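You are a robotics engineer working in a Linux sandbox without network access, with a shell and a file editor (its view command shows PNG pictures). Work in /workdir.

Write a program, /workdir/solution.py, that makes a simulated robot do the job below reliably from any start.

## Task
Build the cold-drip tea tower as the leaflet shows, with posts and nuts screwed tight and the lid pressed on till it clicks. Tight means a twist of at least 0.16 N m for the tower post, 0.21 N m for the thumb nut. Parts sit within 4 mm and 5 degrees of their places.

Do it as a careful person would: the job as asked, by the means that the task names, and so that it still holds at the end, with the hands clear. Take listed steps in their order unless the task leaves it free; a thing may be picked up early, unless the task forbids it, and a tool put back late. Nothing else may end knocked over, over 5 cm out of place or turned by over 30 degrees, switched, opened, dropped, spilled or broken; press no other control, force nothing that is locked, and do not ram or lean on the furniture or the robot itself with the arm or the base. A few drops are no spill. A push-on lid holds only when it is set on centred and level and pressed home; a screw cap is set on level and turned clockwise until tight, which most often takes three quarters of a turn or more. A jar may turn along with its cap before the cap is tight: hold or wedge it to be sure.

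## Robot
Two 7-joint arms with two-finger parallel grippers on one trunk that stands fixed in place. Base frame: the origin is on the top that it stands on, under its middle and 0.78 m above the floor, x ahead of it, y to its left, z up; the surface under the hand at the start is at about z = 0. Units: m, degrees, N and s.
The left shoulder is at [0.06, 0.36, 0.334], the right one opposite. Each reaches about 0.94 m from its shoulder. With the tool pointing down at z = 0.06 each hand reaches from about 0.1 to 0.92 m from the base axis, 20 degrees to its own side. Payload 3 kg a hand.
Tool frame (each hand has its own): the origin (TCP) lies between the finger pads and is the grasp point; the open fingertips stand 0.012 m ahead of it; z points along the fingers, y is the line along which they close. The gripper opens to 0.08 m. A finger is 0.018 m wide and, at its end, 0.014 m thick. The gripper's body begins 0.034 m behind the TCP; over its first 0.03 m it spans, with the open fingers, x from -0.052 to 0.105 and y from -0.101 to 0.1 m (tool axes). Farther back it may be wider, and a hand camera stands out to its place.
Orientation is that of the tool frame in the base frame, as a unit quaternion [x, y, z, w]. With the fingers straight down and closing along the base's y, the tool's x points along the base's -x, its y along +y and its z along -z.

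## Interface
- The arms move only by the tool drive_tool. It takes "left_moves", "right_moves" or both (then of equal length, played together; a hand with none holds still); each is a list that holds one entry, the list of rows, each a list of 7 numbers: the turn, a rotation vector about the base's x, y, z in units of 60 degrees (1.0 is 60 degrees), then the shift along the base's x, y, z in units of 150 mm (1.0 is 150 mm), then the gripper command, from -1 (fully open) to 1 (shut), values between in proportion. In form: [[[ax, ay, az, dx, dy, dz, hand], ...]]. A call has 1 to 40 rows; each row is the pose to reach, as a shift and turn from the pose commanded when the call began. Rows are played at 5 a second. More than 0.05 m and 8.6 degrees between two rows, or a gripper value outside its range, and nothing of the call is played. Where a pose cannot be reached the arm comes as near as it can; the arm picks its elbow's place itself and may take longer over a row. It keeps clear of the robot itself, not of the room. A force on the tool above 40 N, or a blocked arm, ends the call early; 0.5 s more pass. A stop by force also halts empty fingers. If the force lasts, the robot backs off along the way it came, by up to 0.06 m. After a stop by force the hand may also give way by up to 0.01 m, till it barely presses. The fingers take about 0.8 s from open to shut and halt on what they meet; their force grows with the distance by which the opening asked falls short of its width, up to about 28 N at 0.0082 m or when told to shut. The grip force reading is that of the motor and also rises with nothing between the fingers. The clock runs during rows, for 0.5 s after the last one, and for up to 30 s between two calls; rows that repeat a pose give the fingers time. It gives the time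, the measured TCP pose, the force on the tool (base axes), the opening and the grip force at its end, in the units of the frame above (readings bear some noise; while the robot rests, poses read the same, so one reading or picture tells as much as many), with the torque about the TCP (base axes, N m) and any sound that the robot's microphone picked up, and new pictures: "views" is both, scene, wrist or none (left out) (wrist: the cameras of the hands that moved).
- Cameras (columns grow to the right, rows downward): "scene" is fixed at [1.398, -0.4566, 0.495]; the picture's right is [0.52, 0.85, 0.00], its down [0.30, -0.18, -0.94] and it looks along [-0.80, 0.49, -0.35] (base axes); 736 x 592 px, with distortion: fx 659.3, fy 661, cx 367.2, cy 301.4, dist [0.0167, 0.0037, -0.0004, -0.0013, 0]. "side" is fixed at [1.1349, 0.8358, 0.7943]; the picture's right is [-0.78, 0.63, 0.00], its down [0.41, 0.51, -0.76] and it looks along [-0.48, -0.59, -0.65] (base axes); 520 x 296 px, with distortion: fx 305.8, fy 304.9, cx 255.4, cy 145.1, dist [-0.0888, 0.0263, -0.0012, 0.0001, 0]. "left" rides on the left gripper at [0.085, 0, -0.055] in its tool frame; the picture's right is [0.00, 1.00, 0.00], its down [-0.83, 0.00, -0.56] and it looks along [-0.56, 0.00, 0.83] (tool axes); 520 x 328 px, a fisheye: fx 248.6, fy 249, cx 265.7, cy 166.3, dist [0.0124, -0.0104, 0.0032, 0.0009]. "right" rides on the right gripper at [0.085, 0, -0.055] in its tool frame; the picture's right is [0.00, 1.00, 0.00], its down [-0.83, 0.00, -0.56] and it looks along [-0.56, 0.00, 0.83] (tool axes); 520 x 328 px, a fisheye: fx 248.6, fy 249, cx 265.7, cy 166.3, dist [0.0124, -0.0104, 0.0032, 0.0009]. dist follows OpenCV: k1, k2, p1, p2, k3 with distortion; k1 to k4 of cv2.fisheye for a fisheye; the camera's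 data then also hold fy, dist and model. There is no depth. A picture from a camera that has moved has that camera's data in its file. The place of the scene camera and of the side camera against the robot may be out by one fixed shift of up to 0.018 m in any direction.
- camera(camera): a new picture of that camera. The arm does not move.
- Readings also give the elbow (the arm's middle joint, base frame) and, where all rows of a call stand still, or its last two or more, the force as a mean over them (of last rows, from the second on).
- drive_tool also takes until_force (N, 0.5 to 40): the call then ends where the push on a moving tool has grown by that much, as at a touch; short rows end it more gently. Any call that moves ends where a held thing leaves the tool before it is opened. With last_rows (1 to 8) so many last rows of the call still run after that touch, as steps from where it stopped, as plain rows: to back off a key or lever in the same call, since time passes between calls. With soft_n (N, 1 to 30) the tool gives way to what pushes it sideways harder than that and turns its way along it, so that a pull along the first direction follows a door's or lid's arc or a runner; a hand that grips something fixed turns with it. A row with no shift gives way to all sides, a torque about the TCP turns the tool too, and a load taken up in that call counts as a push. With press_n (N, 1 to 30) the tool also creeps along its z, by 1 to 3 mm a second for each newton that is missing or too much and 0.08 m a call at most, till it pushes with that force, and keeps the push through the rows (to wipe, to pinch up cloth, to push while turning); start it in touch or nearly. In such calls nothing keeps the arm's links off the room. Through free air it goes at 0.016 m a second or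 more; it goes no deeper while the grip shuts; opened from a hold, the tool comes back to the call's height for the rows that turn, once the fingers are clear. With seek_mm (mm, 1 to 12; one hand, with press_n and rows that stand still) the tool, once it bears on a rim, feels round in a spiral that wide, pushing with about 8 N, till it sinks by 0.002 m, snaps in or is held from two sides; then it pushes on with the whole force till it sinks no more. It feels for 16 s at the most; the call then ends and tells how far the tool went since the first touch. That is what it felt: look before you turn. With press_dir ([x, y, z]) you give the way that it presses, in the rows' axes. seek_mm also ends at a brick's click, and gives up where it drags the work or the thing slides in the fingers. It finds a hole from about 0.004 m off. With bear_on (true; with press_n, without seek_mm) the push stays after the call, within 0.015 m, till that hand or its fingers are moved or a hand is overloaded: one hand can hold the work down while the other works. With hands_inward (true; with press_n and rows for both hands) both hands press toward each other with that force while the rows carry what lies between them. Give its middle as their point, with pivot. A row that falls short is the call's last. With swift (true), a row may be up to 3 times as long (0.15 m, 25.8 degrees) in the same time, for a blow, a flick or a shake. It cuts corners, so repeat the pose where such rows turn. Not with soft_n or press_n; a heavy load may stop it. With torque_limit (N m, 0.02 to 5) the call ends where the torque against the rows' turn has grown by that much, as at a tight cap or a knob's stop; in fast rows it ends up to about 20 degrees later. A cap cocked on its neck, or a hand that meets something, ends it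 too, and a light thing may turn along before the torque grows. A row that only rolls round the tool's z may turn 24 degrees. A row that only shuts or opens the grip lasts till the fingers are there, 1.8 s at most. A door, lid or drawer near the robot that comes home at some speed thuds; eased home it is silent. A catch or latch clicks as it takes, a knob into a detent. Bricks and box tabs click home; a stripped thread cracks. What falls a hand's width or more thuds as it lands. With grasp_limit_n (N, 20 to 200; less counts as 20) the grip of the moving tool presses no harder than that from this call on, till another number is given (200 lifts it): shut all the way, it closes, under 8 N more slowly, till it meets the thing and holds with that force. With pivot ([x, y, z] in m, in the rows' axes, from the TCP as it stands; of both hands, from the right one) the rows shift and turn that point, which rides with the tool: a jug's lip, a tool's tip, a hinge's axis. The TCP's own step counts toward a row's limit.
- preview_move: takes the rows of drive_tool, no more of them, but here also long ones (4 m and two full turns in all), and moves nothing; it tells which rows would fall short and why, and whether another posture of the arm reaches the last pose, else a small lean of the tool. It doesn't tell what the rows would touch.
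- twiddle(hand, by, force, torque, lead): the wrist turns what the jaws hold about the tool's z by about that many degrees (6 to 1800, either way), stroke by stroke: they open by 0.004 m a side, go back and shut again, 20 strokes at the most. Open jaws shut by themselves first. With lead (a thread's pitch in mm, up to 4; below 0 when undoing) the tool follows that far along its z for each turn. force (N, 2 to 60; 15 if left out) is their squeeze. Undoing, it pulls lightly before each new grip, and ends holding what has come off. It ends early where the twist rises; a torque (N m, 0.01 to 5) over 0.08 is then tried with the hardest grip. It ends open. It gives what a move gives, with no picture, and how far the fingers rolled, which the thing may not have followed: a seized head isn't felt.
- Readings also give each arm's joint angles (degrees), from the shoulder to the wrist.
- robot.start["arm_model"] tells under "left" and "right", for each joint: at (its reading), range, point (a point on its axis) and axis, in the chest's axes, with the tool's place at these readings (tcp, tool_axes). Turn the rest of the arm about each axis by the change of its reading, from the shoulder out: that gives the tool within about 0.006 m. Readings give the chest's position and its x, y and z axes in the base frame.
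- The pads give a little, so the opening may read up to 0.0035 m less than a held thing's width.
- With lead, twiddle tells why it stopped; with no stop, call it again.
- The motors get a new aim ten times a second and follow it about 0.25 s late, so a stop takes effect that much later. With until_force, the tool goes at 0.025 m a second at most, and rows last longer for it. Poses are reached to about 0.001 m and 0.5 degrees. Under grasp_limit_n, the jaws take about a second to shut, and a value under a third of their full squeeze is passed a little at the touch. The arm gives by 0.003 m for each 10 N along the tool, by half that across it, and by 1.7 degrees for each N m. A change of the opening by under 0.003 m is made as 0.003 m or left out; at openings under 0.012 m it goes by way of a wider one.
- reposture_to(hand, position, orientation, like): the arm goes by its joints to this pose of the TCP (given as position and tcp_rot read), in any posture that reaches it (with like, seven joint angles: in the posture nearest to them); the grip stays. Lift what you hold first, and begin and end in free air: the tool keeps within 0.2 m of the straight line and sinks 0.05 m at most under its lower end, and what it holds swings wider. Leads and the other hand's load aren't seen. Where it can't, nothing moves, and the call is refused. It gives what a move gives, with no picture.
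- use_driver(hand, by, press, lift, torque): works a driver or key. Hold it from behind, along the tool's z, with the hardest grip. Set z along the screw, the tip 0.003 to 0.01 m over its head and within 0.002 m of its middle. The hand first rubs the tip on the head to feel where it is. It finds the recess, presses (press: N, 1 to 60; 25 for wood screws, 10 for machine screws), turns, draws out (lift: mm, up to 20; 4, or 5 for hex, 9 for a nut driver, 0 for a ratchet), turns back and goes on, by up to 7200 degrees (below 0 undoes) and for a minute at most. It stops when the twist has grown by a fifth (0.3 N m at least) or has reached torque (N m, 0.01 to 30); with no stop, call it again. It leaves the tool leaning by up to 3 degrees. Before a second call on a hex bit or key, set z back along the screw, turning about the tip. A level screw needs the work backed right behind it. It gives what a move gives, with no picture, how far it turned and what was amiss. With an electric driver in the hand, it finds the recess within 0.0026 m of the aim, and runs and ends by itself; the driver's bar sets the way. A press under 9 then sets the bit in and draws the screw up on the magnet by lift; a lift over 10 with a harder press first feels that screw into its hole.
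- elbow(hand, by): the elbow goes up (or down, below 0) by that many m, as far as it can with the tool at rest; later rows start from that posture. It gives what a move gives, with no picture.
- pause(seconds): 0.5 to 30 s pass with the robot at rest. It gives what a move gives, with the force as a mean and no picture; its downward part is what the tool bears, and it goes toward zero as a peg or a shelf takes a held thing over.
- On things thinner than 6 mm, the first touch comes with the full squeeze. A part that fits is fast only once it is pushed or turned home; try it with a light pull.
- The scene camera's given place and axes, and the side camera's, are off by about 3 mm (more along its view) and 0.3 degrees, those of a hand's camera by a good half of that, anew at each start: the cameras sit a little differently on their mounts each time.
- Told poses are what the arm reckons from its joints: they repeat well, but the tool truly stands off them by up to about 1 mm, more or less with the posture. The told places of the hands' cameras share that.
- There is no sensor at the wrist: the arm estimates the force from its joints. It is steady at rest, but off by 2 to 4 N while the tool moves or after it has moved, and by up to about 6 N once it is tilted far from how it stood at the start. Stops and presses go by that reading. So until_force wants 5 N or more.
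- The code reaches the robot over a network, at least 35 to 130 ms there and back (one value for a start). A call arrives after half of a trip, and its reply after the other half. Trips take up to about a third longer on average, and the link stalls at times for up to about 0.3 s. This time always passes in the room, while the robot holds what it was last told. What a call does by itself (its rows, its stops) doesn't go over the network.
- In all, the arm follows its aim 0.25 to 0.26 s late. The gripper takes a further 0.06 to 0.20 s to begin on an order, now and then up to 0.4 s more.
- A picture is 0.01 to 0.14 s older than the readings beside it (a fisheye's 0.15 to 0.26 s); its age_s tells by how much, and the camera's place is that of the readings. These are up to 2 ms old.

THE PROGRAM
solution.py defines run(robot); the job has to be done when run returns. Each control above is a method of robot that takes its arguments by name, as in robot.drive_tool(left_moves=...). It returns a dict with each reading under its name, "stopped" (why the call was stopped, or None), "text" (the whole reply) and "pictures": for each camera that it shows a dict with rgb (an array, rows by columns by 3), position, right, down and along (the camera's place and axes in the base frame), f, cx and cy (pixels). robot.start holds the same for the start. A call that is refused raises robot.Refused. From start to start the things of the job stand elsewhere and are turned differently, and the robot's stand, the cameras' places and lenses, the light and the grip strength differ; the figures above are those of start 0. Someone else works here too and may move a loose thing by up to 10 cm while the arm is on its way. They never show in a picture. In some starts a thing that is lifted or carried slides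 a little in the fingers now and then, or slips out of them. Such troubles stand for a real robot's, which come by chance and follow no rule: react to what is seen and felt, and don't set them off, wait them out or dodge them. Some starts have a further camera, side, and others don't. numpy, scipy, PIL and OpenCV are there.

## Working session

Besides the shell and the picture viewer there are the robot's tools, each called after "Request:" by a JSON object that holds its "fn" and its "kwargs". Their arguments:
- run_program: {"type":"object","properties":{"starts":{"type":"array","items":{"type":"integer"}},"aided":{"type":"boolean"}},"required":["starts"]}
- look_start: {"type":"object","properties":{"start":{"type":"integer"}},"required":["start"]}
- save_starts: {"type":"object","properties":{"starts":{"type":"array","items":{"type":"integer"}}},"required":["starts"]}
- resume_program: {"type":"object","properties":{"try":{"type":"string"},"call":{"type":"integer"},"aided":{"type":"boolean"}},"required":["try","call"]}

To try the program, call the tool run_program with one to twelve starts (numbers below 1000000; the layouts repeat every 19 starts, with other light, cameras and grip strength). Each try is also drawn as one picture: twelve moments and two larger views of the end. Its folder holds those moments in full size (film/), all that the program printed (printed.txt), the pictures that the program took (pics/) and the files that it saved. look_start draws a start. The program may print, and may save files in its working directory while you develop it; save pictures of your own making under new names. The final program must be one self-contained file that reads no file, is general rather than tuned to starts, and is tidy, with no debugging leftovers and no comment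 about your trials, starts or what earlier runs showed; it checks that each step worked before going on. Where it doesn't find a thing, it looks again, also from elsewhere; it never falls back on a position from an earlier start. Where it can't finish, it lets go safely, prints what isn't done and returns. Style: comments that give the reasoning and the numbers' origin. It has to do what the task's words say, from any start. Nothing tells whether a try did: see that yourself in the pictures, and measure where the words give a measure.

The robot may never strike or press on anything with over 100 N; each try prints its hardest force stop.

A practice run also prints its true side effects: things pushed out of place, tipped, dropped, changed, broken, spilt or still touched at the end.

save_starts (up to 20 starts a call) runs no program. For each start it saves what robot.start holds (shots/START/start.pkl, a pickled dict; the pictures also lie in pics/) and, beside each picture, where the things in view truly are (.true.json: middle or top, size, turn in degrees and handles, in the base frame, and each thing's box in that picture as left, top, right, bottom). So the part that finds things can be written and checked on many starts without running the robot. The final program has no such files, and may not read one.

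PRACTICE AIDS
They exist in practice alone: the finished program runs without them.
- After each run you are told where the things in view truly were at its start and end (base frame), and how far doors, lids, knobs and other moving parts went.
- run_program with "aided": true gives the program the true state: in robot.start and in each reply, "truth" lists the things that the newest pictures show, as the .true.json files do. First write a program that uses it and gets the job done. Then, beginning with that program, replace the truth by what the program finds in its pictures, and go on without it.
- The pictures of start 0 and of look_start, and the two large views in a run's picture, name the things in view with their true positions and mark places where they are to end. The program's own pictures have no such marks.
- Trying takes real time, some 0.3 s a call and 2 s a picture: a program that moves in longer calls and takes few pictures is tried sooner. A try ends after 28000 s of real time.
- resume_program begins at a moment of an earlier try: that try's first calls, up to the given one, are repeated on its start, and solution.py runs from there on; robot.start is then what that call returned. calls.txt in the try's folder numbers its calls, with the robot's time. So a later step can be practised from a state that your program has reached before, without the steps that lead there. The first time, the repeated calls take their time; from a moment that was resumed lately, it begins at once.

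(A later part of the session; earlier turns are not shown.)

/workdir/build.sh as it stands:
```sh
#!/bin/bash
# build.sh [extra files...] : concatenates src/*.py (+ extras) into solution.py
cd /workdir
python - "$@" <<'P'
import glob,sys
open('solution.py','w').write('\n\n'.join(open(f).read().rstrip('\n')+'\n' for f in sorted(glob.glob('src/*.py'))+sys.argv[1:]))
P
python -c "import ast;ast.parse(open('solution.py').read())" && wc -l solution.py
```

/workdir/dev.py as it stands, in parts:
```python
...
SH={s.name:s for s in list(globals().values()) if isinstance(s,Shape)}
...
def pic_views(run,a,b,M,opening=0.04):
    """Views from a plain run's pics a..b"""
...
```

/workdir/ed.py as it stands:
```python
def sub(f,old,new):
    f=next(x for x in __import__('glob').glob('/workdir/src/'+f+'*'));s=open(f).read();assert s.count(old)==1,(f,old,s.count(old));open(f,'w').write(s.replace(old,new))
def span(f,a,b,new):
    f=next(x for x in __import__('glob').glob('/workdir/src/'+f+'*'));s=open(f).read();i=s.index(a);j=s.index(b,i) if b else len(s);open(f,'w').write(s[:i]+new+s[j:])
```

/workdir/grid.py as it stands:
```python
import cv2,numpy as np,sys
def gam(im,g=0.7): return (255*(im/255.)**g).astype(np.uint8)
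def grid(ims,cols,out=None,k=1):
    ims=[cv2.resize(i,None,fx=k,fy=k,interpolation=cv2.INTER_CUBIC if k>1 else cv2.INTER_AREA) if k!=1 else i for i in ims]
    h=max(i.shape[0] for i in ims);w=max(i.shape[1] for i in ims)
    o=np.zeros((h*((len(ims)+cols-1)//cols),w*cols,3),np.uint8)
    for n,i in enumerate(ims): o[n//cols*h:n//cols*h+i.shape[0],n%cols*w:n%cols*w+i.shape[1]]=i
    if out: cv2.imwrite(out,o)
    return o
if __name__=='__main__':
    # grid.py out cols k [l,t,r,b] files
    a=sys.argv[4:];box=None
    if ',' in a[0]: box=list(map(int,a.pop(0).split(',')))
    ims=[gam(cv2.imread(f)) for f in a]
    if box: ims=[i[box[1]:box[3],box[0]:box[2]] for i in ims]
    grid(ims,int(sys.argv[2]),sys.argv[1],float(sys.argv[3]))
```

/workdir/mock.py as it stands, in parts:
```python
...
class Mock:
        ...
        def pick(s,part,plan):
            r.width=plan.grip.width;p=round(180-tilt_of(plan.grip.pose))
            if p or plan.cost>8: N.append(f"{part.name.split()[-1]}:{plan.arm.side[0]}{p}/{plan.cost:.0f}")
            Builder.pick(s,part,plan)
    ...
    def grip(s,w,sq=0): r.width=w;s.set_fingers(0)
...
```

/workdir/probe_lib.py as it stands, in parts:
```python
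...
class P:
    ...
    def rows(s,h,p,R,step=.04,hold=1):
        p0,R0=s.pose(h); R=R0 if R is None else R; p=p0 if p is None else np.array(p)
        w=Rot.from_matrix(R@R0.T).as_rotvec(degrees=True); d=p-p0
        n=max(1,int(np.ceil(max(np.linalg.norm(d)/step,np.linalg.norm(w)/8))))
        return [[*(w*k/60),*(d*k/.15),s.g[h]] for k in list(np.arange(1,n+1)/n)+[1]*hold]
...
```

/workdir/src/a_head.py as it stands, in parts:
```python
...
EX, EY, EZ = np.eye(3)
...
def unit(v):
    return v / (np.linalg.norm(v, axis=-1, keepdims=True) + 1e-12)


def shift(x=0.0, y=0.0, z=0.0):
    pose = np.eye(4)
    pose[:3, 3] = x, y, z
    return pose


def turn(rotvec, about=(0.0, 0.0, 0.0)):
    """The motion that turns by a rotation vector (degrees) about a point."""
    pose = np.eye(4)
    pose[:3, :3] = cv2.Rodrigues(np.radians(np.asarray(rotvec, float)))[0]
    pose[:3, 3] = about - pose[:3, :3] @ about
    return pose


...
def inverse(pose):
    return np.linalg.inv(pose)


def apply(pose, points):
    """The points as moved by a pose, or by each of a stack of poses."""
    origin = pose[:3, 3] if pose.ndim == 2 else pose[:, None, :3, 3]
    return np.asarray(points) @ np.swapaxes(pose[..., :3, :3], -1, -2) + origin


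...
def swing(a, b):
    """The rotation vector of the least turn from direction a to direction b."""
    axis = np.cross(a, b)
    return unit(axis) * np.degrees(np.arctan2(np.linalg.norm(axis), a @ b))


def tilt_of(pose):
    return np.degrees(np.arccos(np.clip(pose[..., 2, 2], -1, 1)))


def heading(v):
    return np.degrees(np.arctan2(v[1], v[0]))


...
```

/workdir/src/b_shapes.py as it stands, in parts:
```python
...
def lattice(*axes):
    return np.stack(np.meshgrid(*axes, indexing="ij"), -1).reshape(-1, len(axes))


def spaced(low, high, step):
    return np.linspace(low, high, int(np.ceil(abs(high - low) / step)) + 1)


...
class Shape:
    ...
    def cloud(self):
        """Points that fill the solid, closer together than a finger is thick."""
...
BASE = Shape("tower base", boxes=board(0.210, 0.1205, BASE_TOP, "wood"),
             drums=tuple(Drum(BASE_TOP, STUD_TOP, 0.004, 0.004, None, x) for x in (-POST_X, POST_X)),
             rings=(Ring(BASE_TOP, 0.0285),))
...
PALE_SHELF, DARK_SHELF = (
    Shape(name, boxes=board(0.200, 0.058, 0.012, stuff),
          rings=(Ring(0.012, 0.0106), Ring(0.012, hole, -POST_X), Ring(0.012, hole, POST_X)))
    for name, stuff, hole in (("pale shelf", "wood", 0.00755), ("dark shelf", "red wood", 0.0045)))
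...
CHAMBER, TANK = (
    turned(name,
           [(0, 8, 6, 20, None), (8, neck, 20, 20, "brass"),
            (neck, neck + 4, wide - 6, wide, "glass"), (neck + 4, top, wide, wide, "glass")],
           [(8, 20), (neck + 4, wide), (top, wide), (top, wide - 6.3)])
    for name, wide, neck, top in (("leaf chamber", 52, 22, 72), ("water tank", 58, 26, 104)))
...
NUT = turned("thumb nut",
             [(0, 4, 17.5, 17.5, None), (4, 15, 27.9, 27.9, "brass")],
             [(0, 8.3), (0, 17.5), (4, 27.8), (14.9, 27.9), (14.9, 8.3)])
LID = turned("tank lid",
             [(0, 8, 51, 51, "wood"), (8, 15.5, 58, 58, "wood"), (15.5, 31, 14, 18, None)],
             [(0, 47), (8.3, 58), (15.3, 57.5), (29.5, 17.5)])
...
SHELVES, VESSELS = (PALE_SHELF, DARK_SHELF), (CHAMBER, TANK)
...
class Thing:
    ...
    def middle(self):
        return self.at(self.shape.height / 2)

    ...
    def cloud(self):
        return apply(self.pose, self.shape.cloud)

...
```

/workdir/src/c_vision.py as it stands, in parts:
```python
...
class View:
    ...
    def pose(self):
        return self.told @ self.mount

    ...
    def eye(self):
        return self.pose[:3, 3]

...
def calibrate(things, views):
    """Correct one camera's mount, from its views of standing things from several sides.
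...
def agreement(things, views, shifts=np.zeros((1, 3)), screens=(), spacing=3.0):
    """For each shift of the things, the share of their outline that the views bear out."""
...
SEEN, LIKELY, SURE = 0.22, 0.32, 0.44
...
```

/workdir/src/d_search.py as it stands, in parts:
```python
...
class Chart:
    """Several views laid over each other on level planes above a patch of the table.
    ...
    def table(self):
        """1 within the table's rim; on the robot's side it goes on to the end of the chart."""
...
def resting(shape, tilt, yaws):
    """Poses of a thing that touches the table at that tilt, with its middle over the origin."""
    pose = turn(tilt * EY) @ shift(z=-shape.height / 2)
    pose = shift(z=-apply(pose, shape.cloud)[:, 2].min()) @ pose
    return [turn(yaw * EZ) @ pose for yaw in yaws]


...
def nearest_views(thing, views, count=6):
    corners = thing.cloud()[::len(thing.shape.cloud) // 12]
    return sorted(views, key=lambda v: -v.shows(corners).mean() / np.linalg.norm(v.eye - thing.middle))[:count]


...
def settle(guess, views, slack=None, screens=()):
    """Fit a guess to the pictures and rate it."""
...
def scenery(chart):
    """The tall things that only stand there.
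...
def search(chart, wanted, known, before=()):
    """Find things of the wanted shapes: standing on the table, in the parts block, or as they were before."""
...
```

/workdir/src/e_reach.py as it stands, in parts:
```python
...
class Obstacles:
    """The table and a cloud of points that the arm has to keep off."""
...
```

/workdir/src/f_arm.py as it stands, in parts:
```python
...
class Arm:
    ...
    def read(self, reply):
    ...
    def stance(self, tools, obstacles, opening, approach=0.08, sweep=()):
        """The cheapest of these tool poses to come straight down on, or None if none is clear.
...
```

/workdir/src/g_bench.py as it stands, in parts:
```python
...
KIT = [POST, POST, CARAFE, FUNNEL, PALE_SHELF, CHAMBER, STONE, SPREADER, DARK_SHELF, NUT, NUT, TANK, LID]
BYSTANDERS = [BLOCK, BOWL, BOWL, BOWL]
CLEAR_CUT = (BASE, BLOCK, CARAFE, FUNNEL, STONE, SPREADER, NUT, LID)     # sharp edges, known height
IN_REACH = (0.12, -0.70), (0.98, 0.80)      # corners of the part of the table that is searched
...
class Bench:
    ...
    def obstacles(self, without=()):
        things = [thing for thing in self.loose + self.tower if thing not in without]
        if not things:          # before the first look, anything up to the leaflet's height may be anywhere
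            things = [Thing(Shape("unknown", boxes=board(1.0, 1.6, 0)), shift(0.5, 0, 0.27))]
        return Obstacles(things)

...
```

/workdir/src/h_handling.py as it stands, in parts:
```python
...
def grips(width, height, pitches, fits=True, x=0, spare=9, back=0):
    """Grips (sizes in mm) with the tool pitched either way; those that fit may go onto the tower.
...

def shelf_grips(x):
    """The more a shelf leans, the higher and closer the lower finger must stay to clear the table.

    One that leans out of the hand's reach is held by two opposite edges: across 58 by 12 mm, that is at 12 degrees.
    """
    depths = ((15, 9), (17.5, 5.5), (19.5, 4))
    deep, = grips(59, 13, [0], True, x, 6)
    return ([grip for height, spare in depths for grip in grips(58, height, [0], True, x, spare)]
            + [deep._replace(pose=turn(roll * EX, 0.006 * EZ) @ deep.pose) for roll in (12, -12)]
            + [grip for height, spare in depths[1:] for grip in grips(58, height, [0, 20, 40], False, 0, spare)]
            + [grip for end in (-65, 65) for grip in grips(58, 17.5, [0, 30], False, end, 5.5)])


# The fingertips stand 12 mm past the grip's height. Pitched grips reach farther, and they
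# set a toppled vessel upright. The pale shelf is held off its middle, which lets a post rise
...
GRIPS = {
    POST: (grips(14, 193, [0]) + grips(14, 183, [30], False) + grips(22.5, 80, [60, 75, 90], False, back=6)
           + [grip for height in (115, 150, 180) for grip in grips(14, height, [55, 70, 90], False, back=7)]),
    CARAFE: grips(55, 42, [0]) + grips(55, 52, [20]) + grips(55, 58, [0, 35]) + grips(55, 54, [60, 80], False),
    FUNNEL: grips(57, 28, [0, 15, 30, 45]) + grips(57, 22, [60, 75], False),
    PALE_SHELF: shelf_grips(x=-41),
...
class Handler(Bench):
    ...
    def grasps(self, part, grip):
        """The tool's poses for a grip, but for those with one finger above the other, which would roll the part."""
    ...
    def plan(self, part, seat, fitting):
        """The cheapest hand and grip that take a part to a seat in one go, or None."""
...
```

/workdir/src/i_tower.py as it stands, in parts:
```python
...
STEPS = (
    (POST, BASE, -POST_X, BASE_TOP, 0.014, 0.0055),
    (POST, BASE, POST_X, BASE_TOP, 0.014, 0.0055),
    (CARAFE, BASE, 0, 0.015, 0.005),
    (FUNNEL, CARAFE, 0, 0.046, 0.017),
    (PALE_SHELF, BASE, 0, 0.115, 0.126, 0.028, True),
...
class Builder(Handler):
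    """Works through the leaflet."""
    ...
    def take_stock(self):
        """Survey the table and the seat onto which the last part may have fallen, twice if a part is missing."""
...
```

View /workdir/v/a.png

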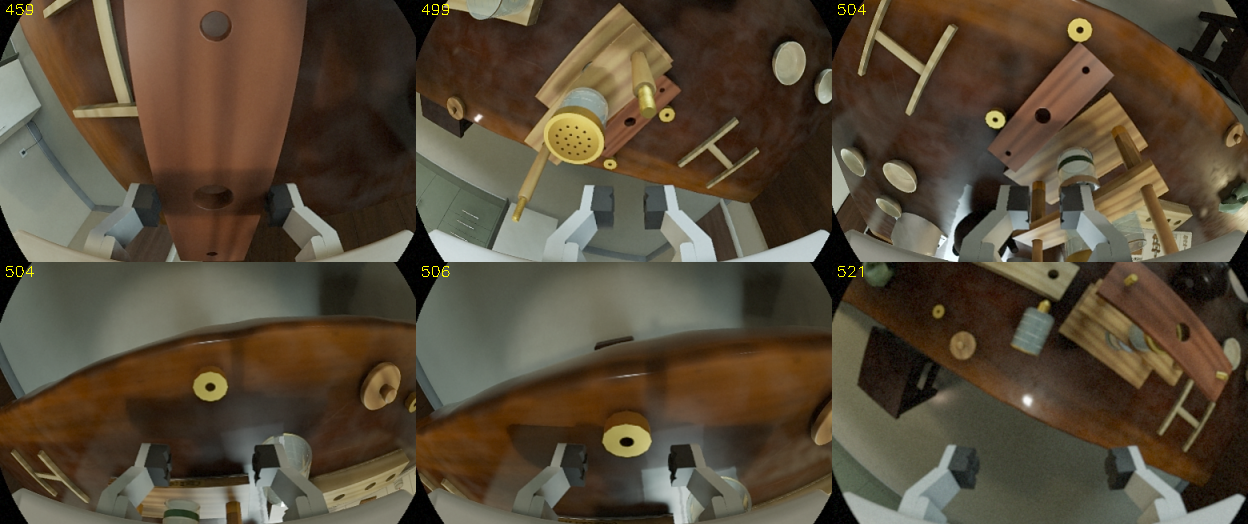

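```bash
cd /workdir; cat > t23.py <<'E'
from dev import *
R='034_start123';M={'left':np.eye(4),'right':np.eye(4)}
A=pic_views(R,1,70,M,.08);V=A[:14];C=A[14:22]
ch=Chart(V,*IN_REACH);fx=scenery(ch);base=search(ch,[BASE],fx);L=search(ch,KIT+BYSTANDERS,fx+base)
for s in M:
    vs=[v for v in V if v.side==s];cs=[v for v in C if v.side==s]
    mk=[t for t in L+base if t.shape in CLEAR_CUT and tilt_of(t.pose)<1 and agreement([t],nearest_views(t,vs))>SEEN]
    calibrate(mk,vs);calibrate([t for t in mk if agreement([t],cs)>1.5*SEEN],vs+cs)
V=pic_views(R,466,494,M);C=pic_views(R,496,504,M)
ch=Chart(V,*IN_REACH);fx=scenery(ch);tw=search(ch,[BASE],fx)
for shape,under,x,z,*_ in STEPS[:8]: tw.append(Thing(shape,next(p for p in tw if p.shape is under).pose@shift(x,0,z)))
L=search(ch,[DARK_SHELF,NUT,NUT,TANK,LID]+BYSTANDERS,fx+tw)
if not any(t.shape is DARK_SHELF for t in L): print('not in chart');L.append(Thing(DARK_SHELF,shift(.578,.178,.011)@turn(-15*EZ)))
for t in L:
    if t.shape is DARK_SHELF: print(t.match);settle(t,C);print(t.pose)
for t in fx+L: print(t.name,t.middle,round(t.match,2),round(tilt_of(t.pose)))
pickle.dump((M,[(t.name,t.pose) for t in tw],[(t.name,t.pose) for t in fx+L]),open('s123.pkl','wb'))
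E
cat > t24.py <<'E'
from dev import *
import mock
M,tw,L=pickle.load(open('s123.pkl','rb'))
b=Builder(mock.Mock(9));b.tower=[Thing(SH[n],p) for n,p in tw];b.loose=[Thing(SH[n],p) for n,p in L]
part=next(t for t in b.loose if t.shape is DARK_SHELF)
for name,wo in (('all',[]),('no nuts',[t for t in b.loose if t.shape is NUT])):
    ob=b.obstacles(wo);print(name)
    for end in (-90,-80,-65,65,80,90):
        o=[]
        for pitch in (30,45,55,65,75):
            for h in (15,17.5,19.5,22):
                for g in grips(58,h,[pitch],False,end,5.5):
                    for arm in b.arms:
                        s=arm.stance(b.grasps(part,g),ob,g.gape)
                        if s:o.append(f'{pitch}/{h}{arm.side[0]}{s.cost:.0f}')
        print(end,' '.join(o))
E
python t23.py && python t24.py; grep -n "def tool_pose" -A6 src/*.py
```

```text
0.5001483291143956
[[-0.9672 -0.2349  0.0971  0.5772]
 [ 0.2521 -0.9346  0.2507  0.1751]
 [ 0.0319  0.267   0.9632  0.0108]
 [ 0.      0.      0.      1.    ]]
leaflet [ 0.2934 -0.3318  0.1383] 0.51 60
teapot [0.256  0.172  0.0675] 0.0 0
steel beaker [ 0.173  -0.0423  0.0513] 0.0 0
parts block [ 0.4479 -0.1773  0.0167] 0.87 0
tea bowl [0.2897 0.5391 0.0152] 0.77 0
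tea bowl [0.1503 0.4494 0.0153] 0.76 0
tank lid [ 0.7159 -0.2028  0.0157] 0.74 0
thumb nut [0.6948 0.1863 0.0079] 0.72 0
tea bowl [0.3303 0.3892 0.0154] 0.68 0
thumb nut [0.5411 0.2334 0.008 ] 0.56 0
water tank [ 0.4454 -0.0723  0.0602] 0.53 0
dark shelf [0.5777 0.1766 0.0166] 0.56 16
all
-90 
-80 30/22l5
-65 
65 
80 30/22l4
90 
no nuts
-90 30/22l5
-80 30/22l5
-65 
65 
80 30/22l4
90 30/22l3
src/a_head.py:100:def tool_pose(position, yaw=0.0, pitch=0.0):
src/a_head.py-101-    """Fingers down; at yaw 0 the camera is on the robot's side, and pitch raises it."""
src/a_head.py-102-    return shift(*position) @ turn(yaw * EZ) @ turn((180 + pitch) * EY)
```

```bash
cd /workdir && cat > t25.py <<'E'
from dev import *
import mock,sys
b=Builder(mock.Mock(9))
def tower(n,pose):
    tw=[Thing(BASE,pose)]
    for shape,under,x,z,*_ in STEPS[:n]: tw.append(Thing(shape,next(p for p in tw if p.shape is under).pose@shift(x,0,z)))
    return tw
if __name__=='__main__':
  cols=[]
  for n in map(int,sys.argv[1:]):
    shape=STEPS[n][0];b.tower=tower(n,shift(.6,.1)@turn(90*EZ));ob=Obstacles(b.tower[1:]);rows=[shape.name[-11:].ljust(11)]
    for y in np.arange(0,.19,.03):
        r=''
        for x in np.arange(-.15,.151,.03):
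            on=abs(x)<.061 and y<.105
            if on and abs(x)>.05: x*=.85
            p=Thing(shape,shift(.6+x,.1+y,.02*on)@resting(shape,90*(shape in VESSELS),[70])[0])
            if ob.tree.query(p.cloud())[0].min()<.003 or (not on and Obstacles(b.tower[:1]).tree.query(p.cloud())[0].min()<.003): r+='#';continue
            b.loose=[p];o=b.obstacles()
            r+='.' if any(a.stance(b.grasps(p,g),o,g.gape) for g in GRIPS[shape] for a in b.arms) else 'X'
        rows.append(r)
    cols.append(rows)
  print('\n'.join('  '.join(r) for r in zip(*cols)))
E
(python t25.py 3 5 6 7 > a.txt & python t25.py 9 11 12 > b.txt; wait); paste a.txt b.txt
```

```text
teel funnel  eaf chamber  ilter stone  ip spreader	thumb nut    water tank   tank lid   
..#######..  .X#######..  ...####....  ...#####...	....###.X..  .X#######..  ..#######..
..#.###.#..  .X#X###XX..  ....###....  ....###....	....##X....  .X#######..  ..#.#####..
....###.#..  .X#X###X...  ....X#X....  ....###....	....X#X....  .X#####.#..  ..#.###.#..
..#.###.#..  .X#X###....  ....###....  ....###.#..	....X#X....  ..#.###.#..  ..#.###.#..
...#####...  ...#####...  ...#####...  ...#####...	...#####...  ...######..  ...#####...
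...........  ...........  ...........  ...........	...........  .....#.#...  ...........
...........  ...........  ...........  ...........	...........  ...........  ...........
```

```bash
cd /workdir && cat > t26.py <<'E'
from t25 import *
from scipy.optimize import linprog
from collections import Counter
n=int(sys.argv[1]);rng=np.random.default_rng(n);shape=STEPS[n][0]
F=lattice(spaced(-.1,.1,.003),spaced(-.029,.029,.003),[0.])
def fam():
    o={}
    for end in (65,85):
        for pitch in (0,30,50):
            for roll,h in ((0,15),(0,17.5),(0,20),(12,13),(12,16)):
                o[end,pitch,roll,h]=[g._replace(pose=turn(r*EX,.006*EZ)@g.pose) for e in (-end,end) for r in {roll,-roll} for g in grips(58+(roll>0),h,[pitch],False,e,5.5)]
    return o
FAM=fam();N=0;dead=[]
while N<70:
    b.tower=tower(n,shift(rng.uniform(.5,.68),rng.uniform(0,.24))@turn(rng.choice([90,90,80,100,160,15])*EZ));base=b.tower[0]
    P=shift(*base.pose[:2,3]+rng.uniform(-.2,.2,2))@turn(rng.uniform(0,180)*EZ)
    loc=apply(inverse(base.pose)@P,F);h=.02*(np.abs(loc[:,:2])<(.105,.06)).all(1)
    a=linprog([0,0,1],-np.c_[F[:,:2],np.ones(len(F))],-h,bounds=(None,None)).x
    p=Thing(shape,P@shift(z=a[2])@turn(swing(EZ,unit(np.array([-a[0],-a[1],1])))))
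    if Obstacles(b.tower[1:]).tree.query(p.cloud())[0].min()<.005: continue
    N+=1;b.loose=[p];o=b.obstacles()
    ok=lambda G:any(a.stance(b.grasps(p,g),o,g.gape) for g in G for a in b.arms)
    if not ok(GRIPS[shape]):
        ks=[k for k in FAM if ok(FAM[k])];dead.append(ks);r=inverse(base.pose)@p.pose
        print((r[:3,3]*1000).round(),round(heading(r[:3,0]))%180,np.degrees(np.arctan(a[:2])).round(),len(ks))
print(len(dead),'of',N,Counter(k for ks in dead for k in ks).most_common(9))
E
(python t26.py 4 > a.txt & python t26.py 8 > b.txt; wait); cat a.txt b.txt
```

```text
[  15. -166.    0.] 58 [-0. -0.] 0
[ 38. -99.   0.] 5 [-0. -0.] 3
[-101. -135.   12.] 77 [ 7. -0.] 2
[-180.  -40.   11.] 146 [-0. 20.] 0
[-25. -70.  14.] 0 [-0. 26.] 3
[-78. -76.  15.] 162 [-0. 28.] 6
6 of 70 [((65, 50, 12, 16), 2), ((85, 30, 12, 16), 2), ((85, 50, 12, 16), 2), ((85, 30, 0, 17.5), 1), ((85, 30, 0, 20), 1), ((85, 50, 0, 17.5), 1), ((65, 0, 12, 13), 1), ((65, 0, 12, 16), 1), ((65, 30, 12, 16), 1)]
[162.  -1.   0.] 104 [-0. -0.] 0
[-162.  -78.    0.] 104 [-0. -0.] 2
[110. -75.  13.] 57 [-0. 25.] 7
[179. -70.  10.] 119 [ 6. -0.] 0
[ -25. -113.    0.] 8 [-0. -0.] 6
[-91. -63.  18.] 176 [-0. 32.] 6
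[126.  68.  11.] 103 [ -0. -21.] 14
[ -19. -137.   11.] 106 [-6.  2.] 0
[-57. 112.  10.] 23 [-0. 19.] 14
9 of 70 [((65, 0, 12, 13), 4), ((65, 0, 12, 16), 4), ((65, 30, 12, 16), 4), ((85, 0, 12, 13), 4), ((85, 0, 12, 16), 4), ((85, 30, 12, 16), 4), ((85, 50, 12, 16), 3), ((85, 50, 0, 17.5), 2), ((85, 50, 0, 20), 2)]
```

```bash
cd /workdir; cat > t24.py <<'E'
from dev import *
import mock
M,tw,L=pickle.load(open('s123.pkl','rb'))
b=Builder(mock.Mock(9));b.tower=[Thing(SH[n],p) for n,p in tw];b.loose=[Thing(SH[n],p) for n,p in L]
part=next(t for t in b.loose if t.shape is DARK_SHELF);ob=b.obstacles()
for end in (-85,-80,-65,65,80,85):
    o=[]
    for pitch,roll,h in product((0,30,50),(0,12,-12),(13,16,17.5,20,22)):
        if roll and h>17.5 or not roll and h<17: continue
        for g in grips(58+(roll!=0),h,[pitch],False,end,5.5):
            g=g._replace(pose=turn(roll*EX,.006*EZ)@g.pose)
            for arm in b.arms:
                s=arm.stance(b.grasps(part,g),ob,g.gape)
                if s:o.append(f'p{pitch}r{roll}h{h}{arm.side[0]}{s.cost:.1f}')
    print(end,' '.join(o))
E
python t24.py; sed -n '/def restore/,/def _truth_err/p' devhook.py
```

```text
-85 p30r0h22l5.3
-80 p30r0h22l5.2
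-65 
65 
80 p30r0h22l4.3
85 p30r0h22l3.3
def restore(robot,runs,call):
    """Builder as it stood at the last look up to `call` of the last of runs (first of runs holds the survey)."""
    import json
    n=int(runs[0].split('start')[1].split('_')[0]);s0=pickle.load(open(f'/workdir/shots/{n%19}/start.pkl','rb'))
    robot.start={**s0,**{k:v for k,v in robot.start.items()}};robot.n=call
    b=Builder(robot);views=[];last=None
    ends=[int(open(f'/workdir/runs/{d}/spy.txt').read().split()[0][1:])-1 for d in runs[1:]]+[call]
    for d,end in zip(runs,ends):
        looks=[int(l.split()[0][1:]) for l in open(f'/workdir/runs/{d}/spy.txt') if l.split()[2].startswith('look')]
        with open(f'/workdir/runs/{d}/log.pkl','rb') as f:
            for c in looks:
                if c>end: break
                e=last=pickle.load(f);arm=b.arms[e['side']=='left'];arm.mount[:]=e['mount']
                if 'overview' in e['tag']: views.append(View(dict(e['pic'],rgb=cv2.imdecode(e['pic']['rgb'],1)),e['tool'],e['opening'],arm.mount))
    SH={s.name:s for s in list(globals().values()) if isinstance(s,Shape)}
    for name,pose,kind in last['things']:
        t=Thing(SH[name],pose);(b.tower if kind=='tower' else b.loose).append(t)
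        if kind=='load': arm.load,arm.hold,arm.asked=t,inverse(last['tool'])@pose,0;t.pose=arm.tool@arm.hold
    for a in b.arms:
        if not a.load: a.asked=a.opening
    b.chart=Chart(views[-14:],*IN_REACH);b.surveys=1;b.calibrated=True
    return b
def _truth_err(t,v):
```

```bash
cd /workdir && cp -r src src_034 && python - <<'E'
from ed import *
span('h_','def shelf_grips(x):','# The fingertips stand 12 mm past','''def edgewise(choice):
    """These grips on two opposite edges of a shelf: across 58 by 12 mm, that is at 12 degrees."""
    return [grip._replace(pose=turn(roll * EX, 0.006 * EZ) @ grip.pose) for grip in choice for roll in (12, -12)]


def shelf_grips(x):
    """The more a shelf leans, the higher and closer the lower finger must stay to clear the table.

    One that leans out of the hand's reach is held edgewise, and one that has fallen along the tower by an end.
    """
    depths = ((15, 9), (17.5, 5.5), (19.5, 4))
    return ([grip for height, spare in depths for grip in grips(58, height, [0], True, x, spare)]
            + edgewise(grips(59, 13, [0], True, x, 6))
            + [grip for height, spare in depths[1:] for grip in grips(58, height, [0, 20, 40], False, 0, spare)]
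            + [grip for end in (-65, 65) for grip in grips(58, 17.5, [0, 30], False, end, 5.5)]
            + [grip for end in (-80, 80) for grip in edgewise(grips(59, 15, [0, 30], False, end, 5.5))]
            + [grip for end in (-80, 80) for grip in grips(58, 22, [30], False, end, 5.5)])


''')
E
sed -n 14,40p src/h_handling.py
python - <<'E'
import pickle,numpy as np
M,tw,L=pickle.load(open('/workdir/s123.pkl','rb'))
open('/workdir/p9.py','w').write(f'''
_M={ {k:v.tolist() for k,v in M.items()} }
_T={[(n,p.tolist()) for n,p in tw]}
_L={[(n,p.tolist()) for n,p in L]}
_init=Builder.__init__
def _i(self,robot):
    robot.start={{**__import__('pickle').load(open('/workdir/shots/9/start.pkl','rb')),**robot.start}}
    _init(self,robot)
    SH={{s.name:s for s in list(globals().values()) if isinstance(s,Shape)}}
    self.tower=[Thing(SH[n],np.array(p)) for n,p in _T];self.loose=[Thing(SH[n],np.array(p)) for n,p in _L if n!='dark shelf']
    for a in self.arms: a.mount[:]=_M[a.side];a.asked=a.opening
    self.calibrated=True;self.surveys=1;self.take_stock()
Builder.__init__=_i
_mh=Builder.measure_hold
def _m(self,arm,view):
    _mh(self,arm,view);print('hold',arm.side,arm.tool[:3,3].round(3),'part',arm.load.middle.round(3),'tilt',round(tilt_of(arm.load.pose)),round(arm.load.match,2))
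Builder.measure_hold=_m
_wl=Builder.work_left
Builder.work_left=lambda self:_wl(self) if len(self.tower)<10 else []
SETBACKS=3
''')
E
./build.sh p9.py; sed -n 440,456p runs/034_start123/calls.txt | tr '\n' '|'
```

```text
            for pitch in pitches for signed in sorted({pitch, -pitch}, reverse=True)]


def edgewise(choice):
    """These grips on two opposite edges of a shelf: across 58 by 12 mm, that is at 12 degrees."""
    return [grip._replace(pose=turn(roll * EX, 0.006 * EZ) @ grip.pose) for grip in choice for roll in (12, -12)]


def shelf_grips(x):
    """The more a shelf leans, the higher and closer the lower finger must stay to clear the table.

    One that leans out of the hand's reach is held edgewise, and one that has fallen along the tower by an end.
    """
    depths = ((15, 9), (17.5, 5.5), (19.5, 4))
    return ([grip for height, spare in depths for grip in grips(58, height, [0], True, x, spare)]
            + edgewise(grips(59, 13, [0], True, x, 6))
            + [grip for height, spare in depths[1:] for grip in grips(58, height, [0, 20, 40], False, 0, spare)]
            + [grip for end in (-65, 65) for grip in grips(58, 17.5, [0, 30], False, end, 5.5)]
            + [grip for end in (-80, 80) for grip in edgewise(grips(59, 15, [0, 30], False, end, 5.5))]
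            + [grip for end in (-80, 80) for grip in grips(58, 22, [30], False, end, 5.5)])


# The fingertips stand 12 mm past the grip's height. Pitched grips reach farther, and they
# set a toppled vessel upright. The pale shelf is held off its middle, which lets a post rise
# into the gap between the hand's body and its camera.
GRIPS = {
    POST: (grips(14, 193, [0]) + grips(14, 183, [30], False) + grips(22.5, 80, [60, 75, 90], False, back=6)
2133 solution.py
440 873.8 s reposture_to|441 874.6 s drive_tool|442 877.0 s reposture_to|443 877.8 s drive_tool|444 880.6 s reposture_to|445 881.4 s drive_tool|446 883.6 s reposture_to|447 884.4 s drive_tool|448 886.1 s reposture_to|449 886.9 s drive_tool|450 906.7 s reposture_to|451 907.5 s drive_tool|452 909.3 s drive_tool|453 913.7 s reposture_to|454 914.5 s drive_tool|455 916.4 s reposture_to|456 917.2 s drive_tool|
```

Request:
{"fn": "resume_program", "kwargs": {"try": "034_start123", "call": 447}}

```text
start 123: the program ran to its end; ended at 1083 s after 84 calls; force stops 0; side effects: none; picture: runs/035_start123/film.png
truly, at the start (base frame, m): tower base middle [0.531, 0.103, 0.017], turned 160.0 degrees; pale shelf middle [0.625, 0.397, 0.018], turned 73.0 degrees; dark shelf middle [0.509, 0.513, 0.013], turned 66.0 degrees; tea carafe middle [0.537, -0.065, 0.031], turned 86.0 degrees; steel funnel middle [0.611, -0.229, 0.014], turned 54.0 degrees; leaf chamber middle [0.447, -0.162, 0.048], turned 91.0 degrees; filter stone middle [0.635, -0.365, 0.019], turned 97.0 degrees; drip spreader middle [0.68, -0.09, 0.009], turned -40.0 degrees; water tank middle [0.445, -0.072, 0.06], turned 91.0 degrees; tower post middle [0.45, -0.287, 0.115], turned 91.0 degrees; thumb nut middle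 [0.541, 0.235, 0.008], turned 101.0 degrees; tower post middle [0.449, -0.232, 0.115], turned 91.0 degrees; thumb nut middle [0.695, 0.187, 0.008], turned 1.0 degrees; tank lid middle [0.716, -0.202, 0.016], turned 58.0 degrees; linen napkin middle [0.594, -0.552, 0.016], its own corners [[0.579, -0.573, 0.001], [0.607, -0.482, 0.001], [0.553, -0.459, 0.024], [0.545, -0.682, 0.002]], 30% lying open; shelf rest middle [0.581, 0.41, 0.006], turned 73.0 degrees
truly, at the end (base frame, m): tower base middle [0.526, 0.099, 0.017], turned 159.0 degrees; pale shelf middle [0.527, 0.099, 0.121], turned -22.0 degrees; dark shelf middle [0.527, 0.099, 0.221], turned -22.0 degrees; tea carafe middle [0.526, 0.1, 0.046], turned -113.0 degrees; steel funnel middle [0.526, 0.1, 0.075], turned 179.0 degrees; leaf chamber middle [0.526, 0.099, 0.141], turned -106.0 degrees; filter stone middle [0.526, 0.101, 0.15], turned 60.0 degrees; drip spreader middle [0.527, 0.099, 0.179], turned 33.0 degrees; water tank middle [0.445, -0.072, 0.06], turned 91.0 degrees; tower post middle [0.601, 0.07, 0.131], turned 23.0 degrees; thumb nut middle [0.541, 0.235, 0.008], turned 101.0 degrees; tower post middle [0.452, 0.128, 0.131], turned -6.0 degrees; thumb nut middle [0.695, 0.187, 0.008], turned 1.0 degrees; tank lid middle [0.716, -0.202, 0.016], turned 58.0 degrees; tasting bowl middle [0.29, 0.54, 0.015], turned 90.0 degrees
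hold left [0.656 0.162 0.089] part [0.578 0.177 0.076] tilt 17 0.69
hold left [0.638 0.563 0.057] part [0.559 0.562 0.041] tilt 0 0.78
hold left [0.637 0.562 0.037] part [0.558 0.562 0.021] tilt 0 0.81
hold left [0.637 0.563 0.022] part [0.558 0.562 0.006] tilt 0 0.84
hold left [0.557 0.562 0.075] part [0.557 0.562 0.066] tilt 0 0.67
hold left [0.526 0.098 0.288] part [0.526 0.097 0.279] tilt 0 0.7
hold left [0.526 0.098 0.268] part [0.526 0.097 0.258] tilt 0 0.68
hold left [0.526 0.098 0.231] part [0.526 0.098 0.221] tilt 0 0.74
The tea tower is built.
```

```bash
cd /workdir && ./build.sh; tail -32 mock.py
```

```text
2111 solution.py
    a,b=sorted([t for t in out if t.shape is POST],key=lambda t:t.pose[1,3])
    return out+[Thing(BLOCK,shift(*a.pose[:2,3])@turn(heading(b.middle-a.middle)*EZ)@shift(.11))]
def go(n):
    r=Mock(n);N=r.notes;t0=time.time()
    class B(Builder):
        def survey(s,places):
            if s.surveys: raise RuntimeError('resurvey')
            s.surveys=1;T=things_of(n);s.loose=[t for t in T if t.shape is not BASE];s.tower=[t for t in T if t.shape is BASE]
            s.chart=c=Chart([],*IN_REACH);c.table=(c.ground[...,0]<.8).astype(np.uint8);c.bare=c.table>0
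        def locate(s,*a,**k): pass
        measure_hold=locate
        def free_hands(s): raise RuntimeError('setback')
        def pick(s,part,plan):
            r.width=plan.grip.width;p=round(180-tilt_of(plan.grip.pose))
            if p or plan.cost>8: N.append(f"{part.name.split()[-1]}:{plan.arm.side[0]}{p}/{plan.cost:.0f}")
            Builder.pick(s,part,plan)
        def relay(s,part,*a): N.append('RELAY '+part.name);return Builder.relay(s,part,*a)
    Arm.look=lambda s:s.drive([s.tool],views='wrist')
    def grip(s,w,sq=0): r.width=w;s.set_fingers(0)
    Arm.grip=grip
    try: B(r).build(())
    except (Failed,RuntimeError) as e:
        import traceback;N.append('FAILED '+str(e)+' '+'>'.join(f.name for f in traceback.extract_tb(e.__traceback__)[2:]))
        tb=e.__traceback__
        while tb.tb_next: tb=tb.tb_next
        L=tb.tb_frame.f_locals
        if 'least_rise' in L: L['self'].robot=None;pickle.dump(dict(side=L['self'].side,joints=L['self'].joints,tool=L['self'].tool,opening=L['self'].opening,load=L['self'].load and L['self'].load.name,hold=L['self'].hold,stance=tuple(L['stance']),points=L['obstacles'].points,least=L['least_rise']),open(f'v/route{n}.pkl','wb'))
    return f"{n} q1max {r.q1:.0f} t{r.t:.0f} calls {r.calls} pics {r.pics} cpu {time.time()-t0:.0f} "+' '.join(dict.fromkeys(N))
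if __name__=='__main__':
    from multiprocessing import Pool
    cv2.setNumThreads(1)
    for r in Pool(2).imap(go,[int(a) for a in sys.argv[1:]] or range(19)): print(r,flush=True)
```

```bash
cd /workdir && python - <<'E'
s=open('mock.py').read()
if 'END80' not in s:
    s=s.replace("            Builder.pick(s,part,plan)\n","            if part.shape in SHELVES and abs(plan.grip.pose[0,3])>.07: N.append('END80')\n            Builder.pick(s,part,plan)\n")
    open('mock.py','w').write(s)
E
python mock.py > mock_out.txt 2>&1; wc -l mock_out.txt; grep "END80\|FAILED\|Error\|shelf" mock_out.txt
```

```text
Still running in the background as job /tmp/bash_jobs.1000/ae89e9bece92 (pid 10958).
```

```bash
cd /workdir; cat /tmp/bash_jobs.1000/ae89e9bece92/rc 2>/dev/null; wc -l mock_out.txt; grep "END80\|FAILED\|Error\|shelf" mock_out.txt | cut -c1-260; ps aux --sort=-%cpu | head -4 | cut -c1-130
```

```text
13 mock_out.txt
0 q1max 75 t945 calls 705 pics 158 cpu 282 RELAY leaf chamber chamber:l20/2 RELAY thumb nut RELAY tank lid lid:r15/2 shelf:l12/4 spreader:l15/2 FAILED the tank lid does not click fasten>press_home
1 q1max 82 t887 calls 658 pics 147 cpu 166 RELAY thumb nut nut:r15/3 shelf:l12/2 tank:r50/6 FAILED the tank lid does not click fasten>press_home
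2 q1max 57 t906 calls 680 pics 151 cpu 245 RELAY filter stone stone:r30/2 RELAY thumb nut chamber:r20/3 spreader:r15/2 FAILED the tank lid does not click fasten>press_home
3 q1max 61 t953 calls 708 pics 158 cpu 462 RELAY tower post RELAY steel funnel funnel:l15/1 RELAY thumb nut RELAY tank lid lid:r15/4 FAILED the tank lid does not click fasten>press_home
4 q1max 139 t1025 calls 766 pics 176 cpu 433 RELAY tower post RELAY pale shelf RELAY filter stone stone:l15/1 RELAY thumb nut nut:r15/5 RELAY tank lid chamber:r20/4 tank:l65/8 FAILED the tank lid does not click fasten>press_home
5 q1max 65 t913 calls 684 pics 152 cpu 302 RELAY thumb nut RELAY tank lid lid:r15/2 spreader:l15/3 FAILED the tank lid does not click fasten>press_home
6 q1max 77 t864 calls 643 pics 140 cpu 149 RELAY thumb nut tank:r20/1 FAILED the tank lid does not click fasten>press_home
7 q1max 80 t911 calls 682 pics 152 cpu 257 RELAY thumb nut RELAY tank lid lid:r15/3 spreader:l15/3 tank:l20/1 FAILED the tank lid does not click fasten>press_home
8 q1max 49 t890 calls 655 pics 147 cpu 189 RELAY thumb nut tank:l90/10 FAILED the tank lid does not click fasten>press_home
9 q1max 84 t867 calls 631 pics 134 cpu 111 FAILED the tank lid does not click fasten>press_home
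10 q1max 71 t881 calls 650 pics 140 cpu 169 RELAY thumb nut spreader:r15/3 FAILED the tank lid does not click fasten>press_home
11 q1max 74 t873 calls 647 pics 140 cpu 185 RELAY thumb nut FAILED the tank lid does not click fasten>press_home
12 q1max 77 t936 calls 684 pics 154 cpu 168 RELAY thumb nut chamber:r65/6 tank:r50/5 FAILED the tank lid does not click fasten>press_home
USER       PID %CPU %MEM    VSZ   RSS TTY      STAT START   TIME COMMAND
root      1900  0.6  0.0      0     0 ?        I    04:38   7:38 [kdamond.0]
```

```bash
cd /workdir && grep -n "heard\|click\|snap" mock.py | cut -c1-200
```

```text
(no output)
```

```bash
cd /workdir && for i in $(seq 30); do [ -f /tmp/bash_jobs.1000/ae89e9bece92/rc ] && break; sleep 10; done; cat /tmp/bash_jobs.1000/ae89e9bece92/rc; tail -n +14 mock_out.txt | sed 's/FAILED the tank lid does not click.*/(to lid)/' | cut -d' ' -f1,11- ; grep -c END80 mock_out.txt
```

```text
0
13 RELAY tower post RELAY tea carafe carafe:l20/2 RELAY steel funnel funnel:r15/4 RELAY filter stone stone:r30/2 RELAY thumb nut nut:l15/4 RELAY tank lid lid:r15/2 chamber:r20/5 shelf:l12/1 (to lid)
14 RELAY steel funnel funnel:r15/3 RELAY tank lid lid:r15/2 spreader:r45/8 SHORT:set_down (to lid)
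15 (to lid)
16 RELAY leaf chamber chamber:r20/1 RELAY thumb nut nut:l15/3 RELAY tank lid lid:r15/2 SHORT:set_down (to lid)
17 RELAY tea carafe RELAY filter stone stone:r15/1 (to lid)
18 RELAY thumb nut tank:r50/6 (to lid)
0
```

```bash
cd /workdir && ./build.sh && awk 'length>120' solution.py | wc -l && grep -c "pickle\|open(\|truth" solution.py; cp solution.py solution_036.py
```

```text
2111 solution.py
0
0
```

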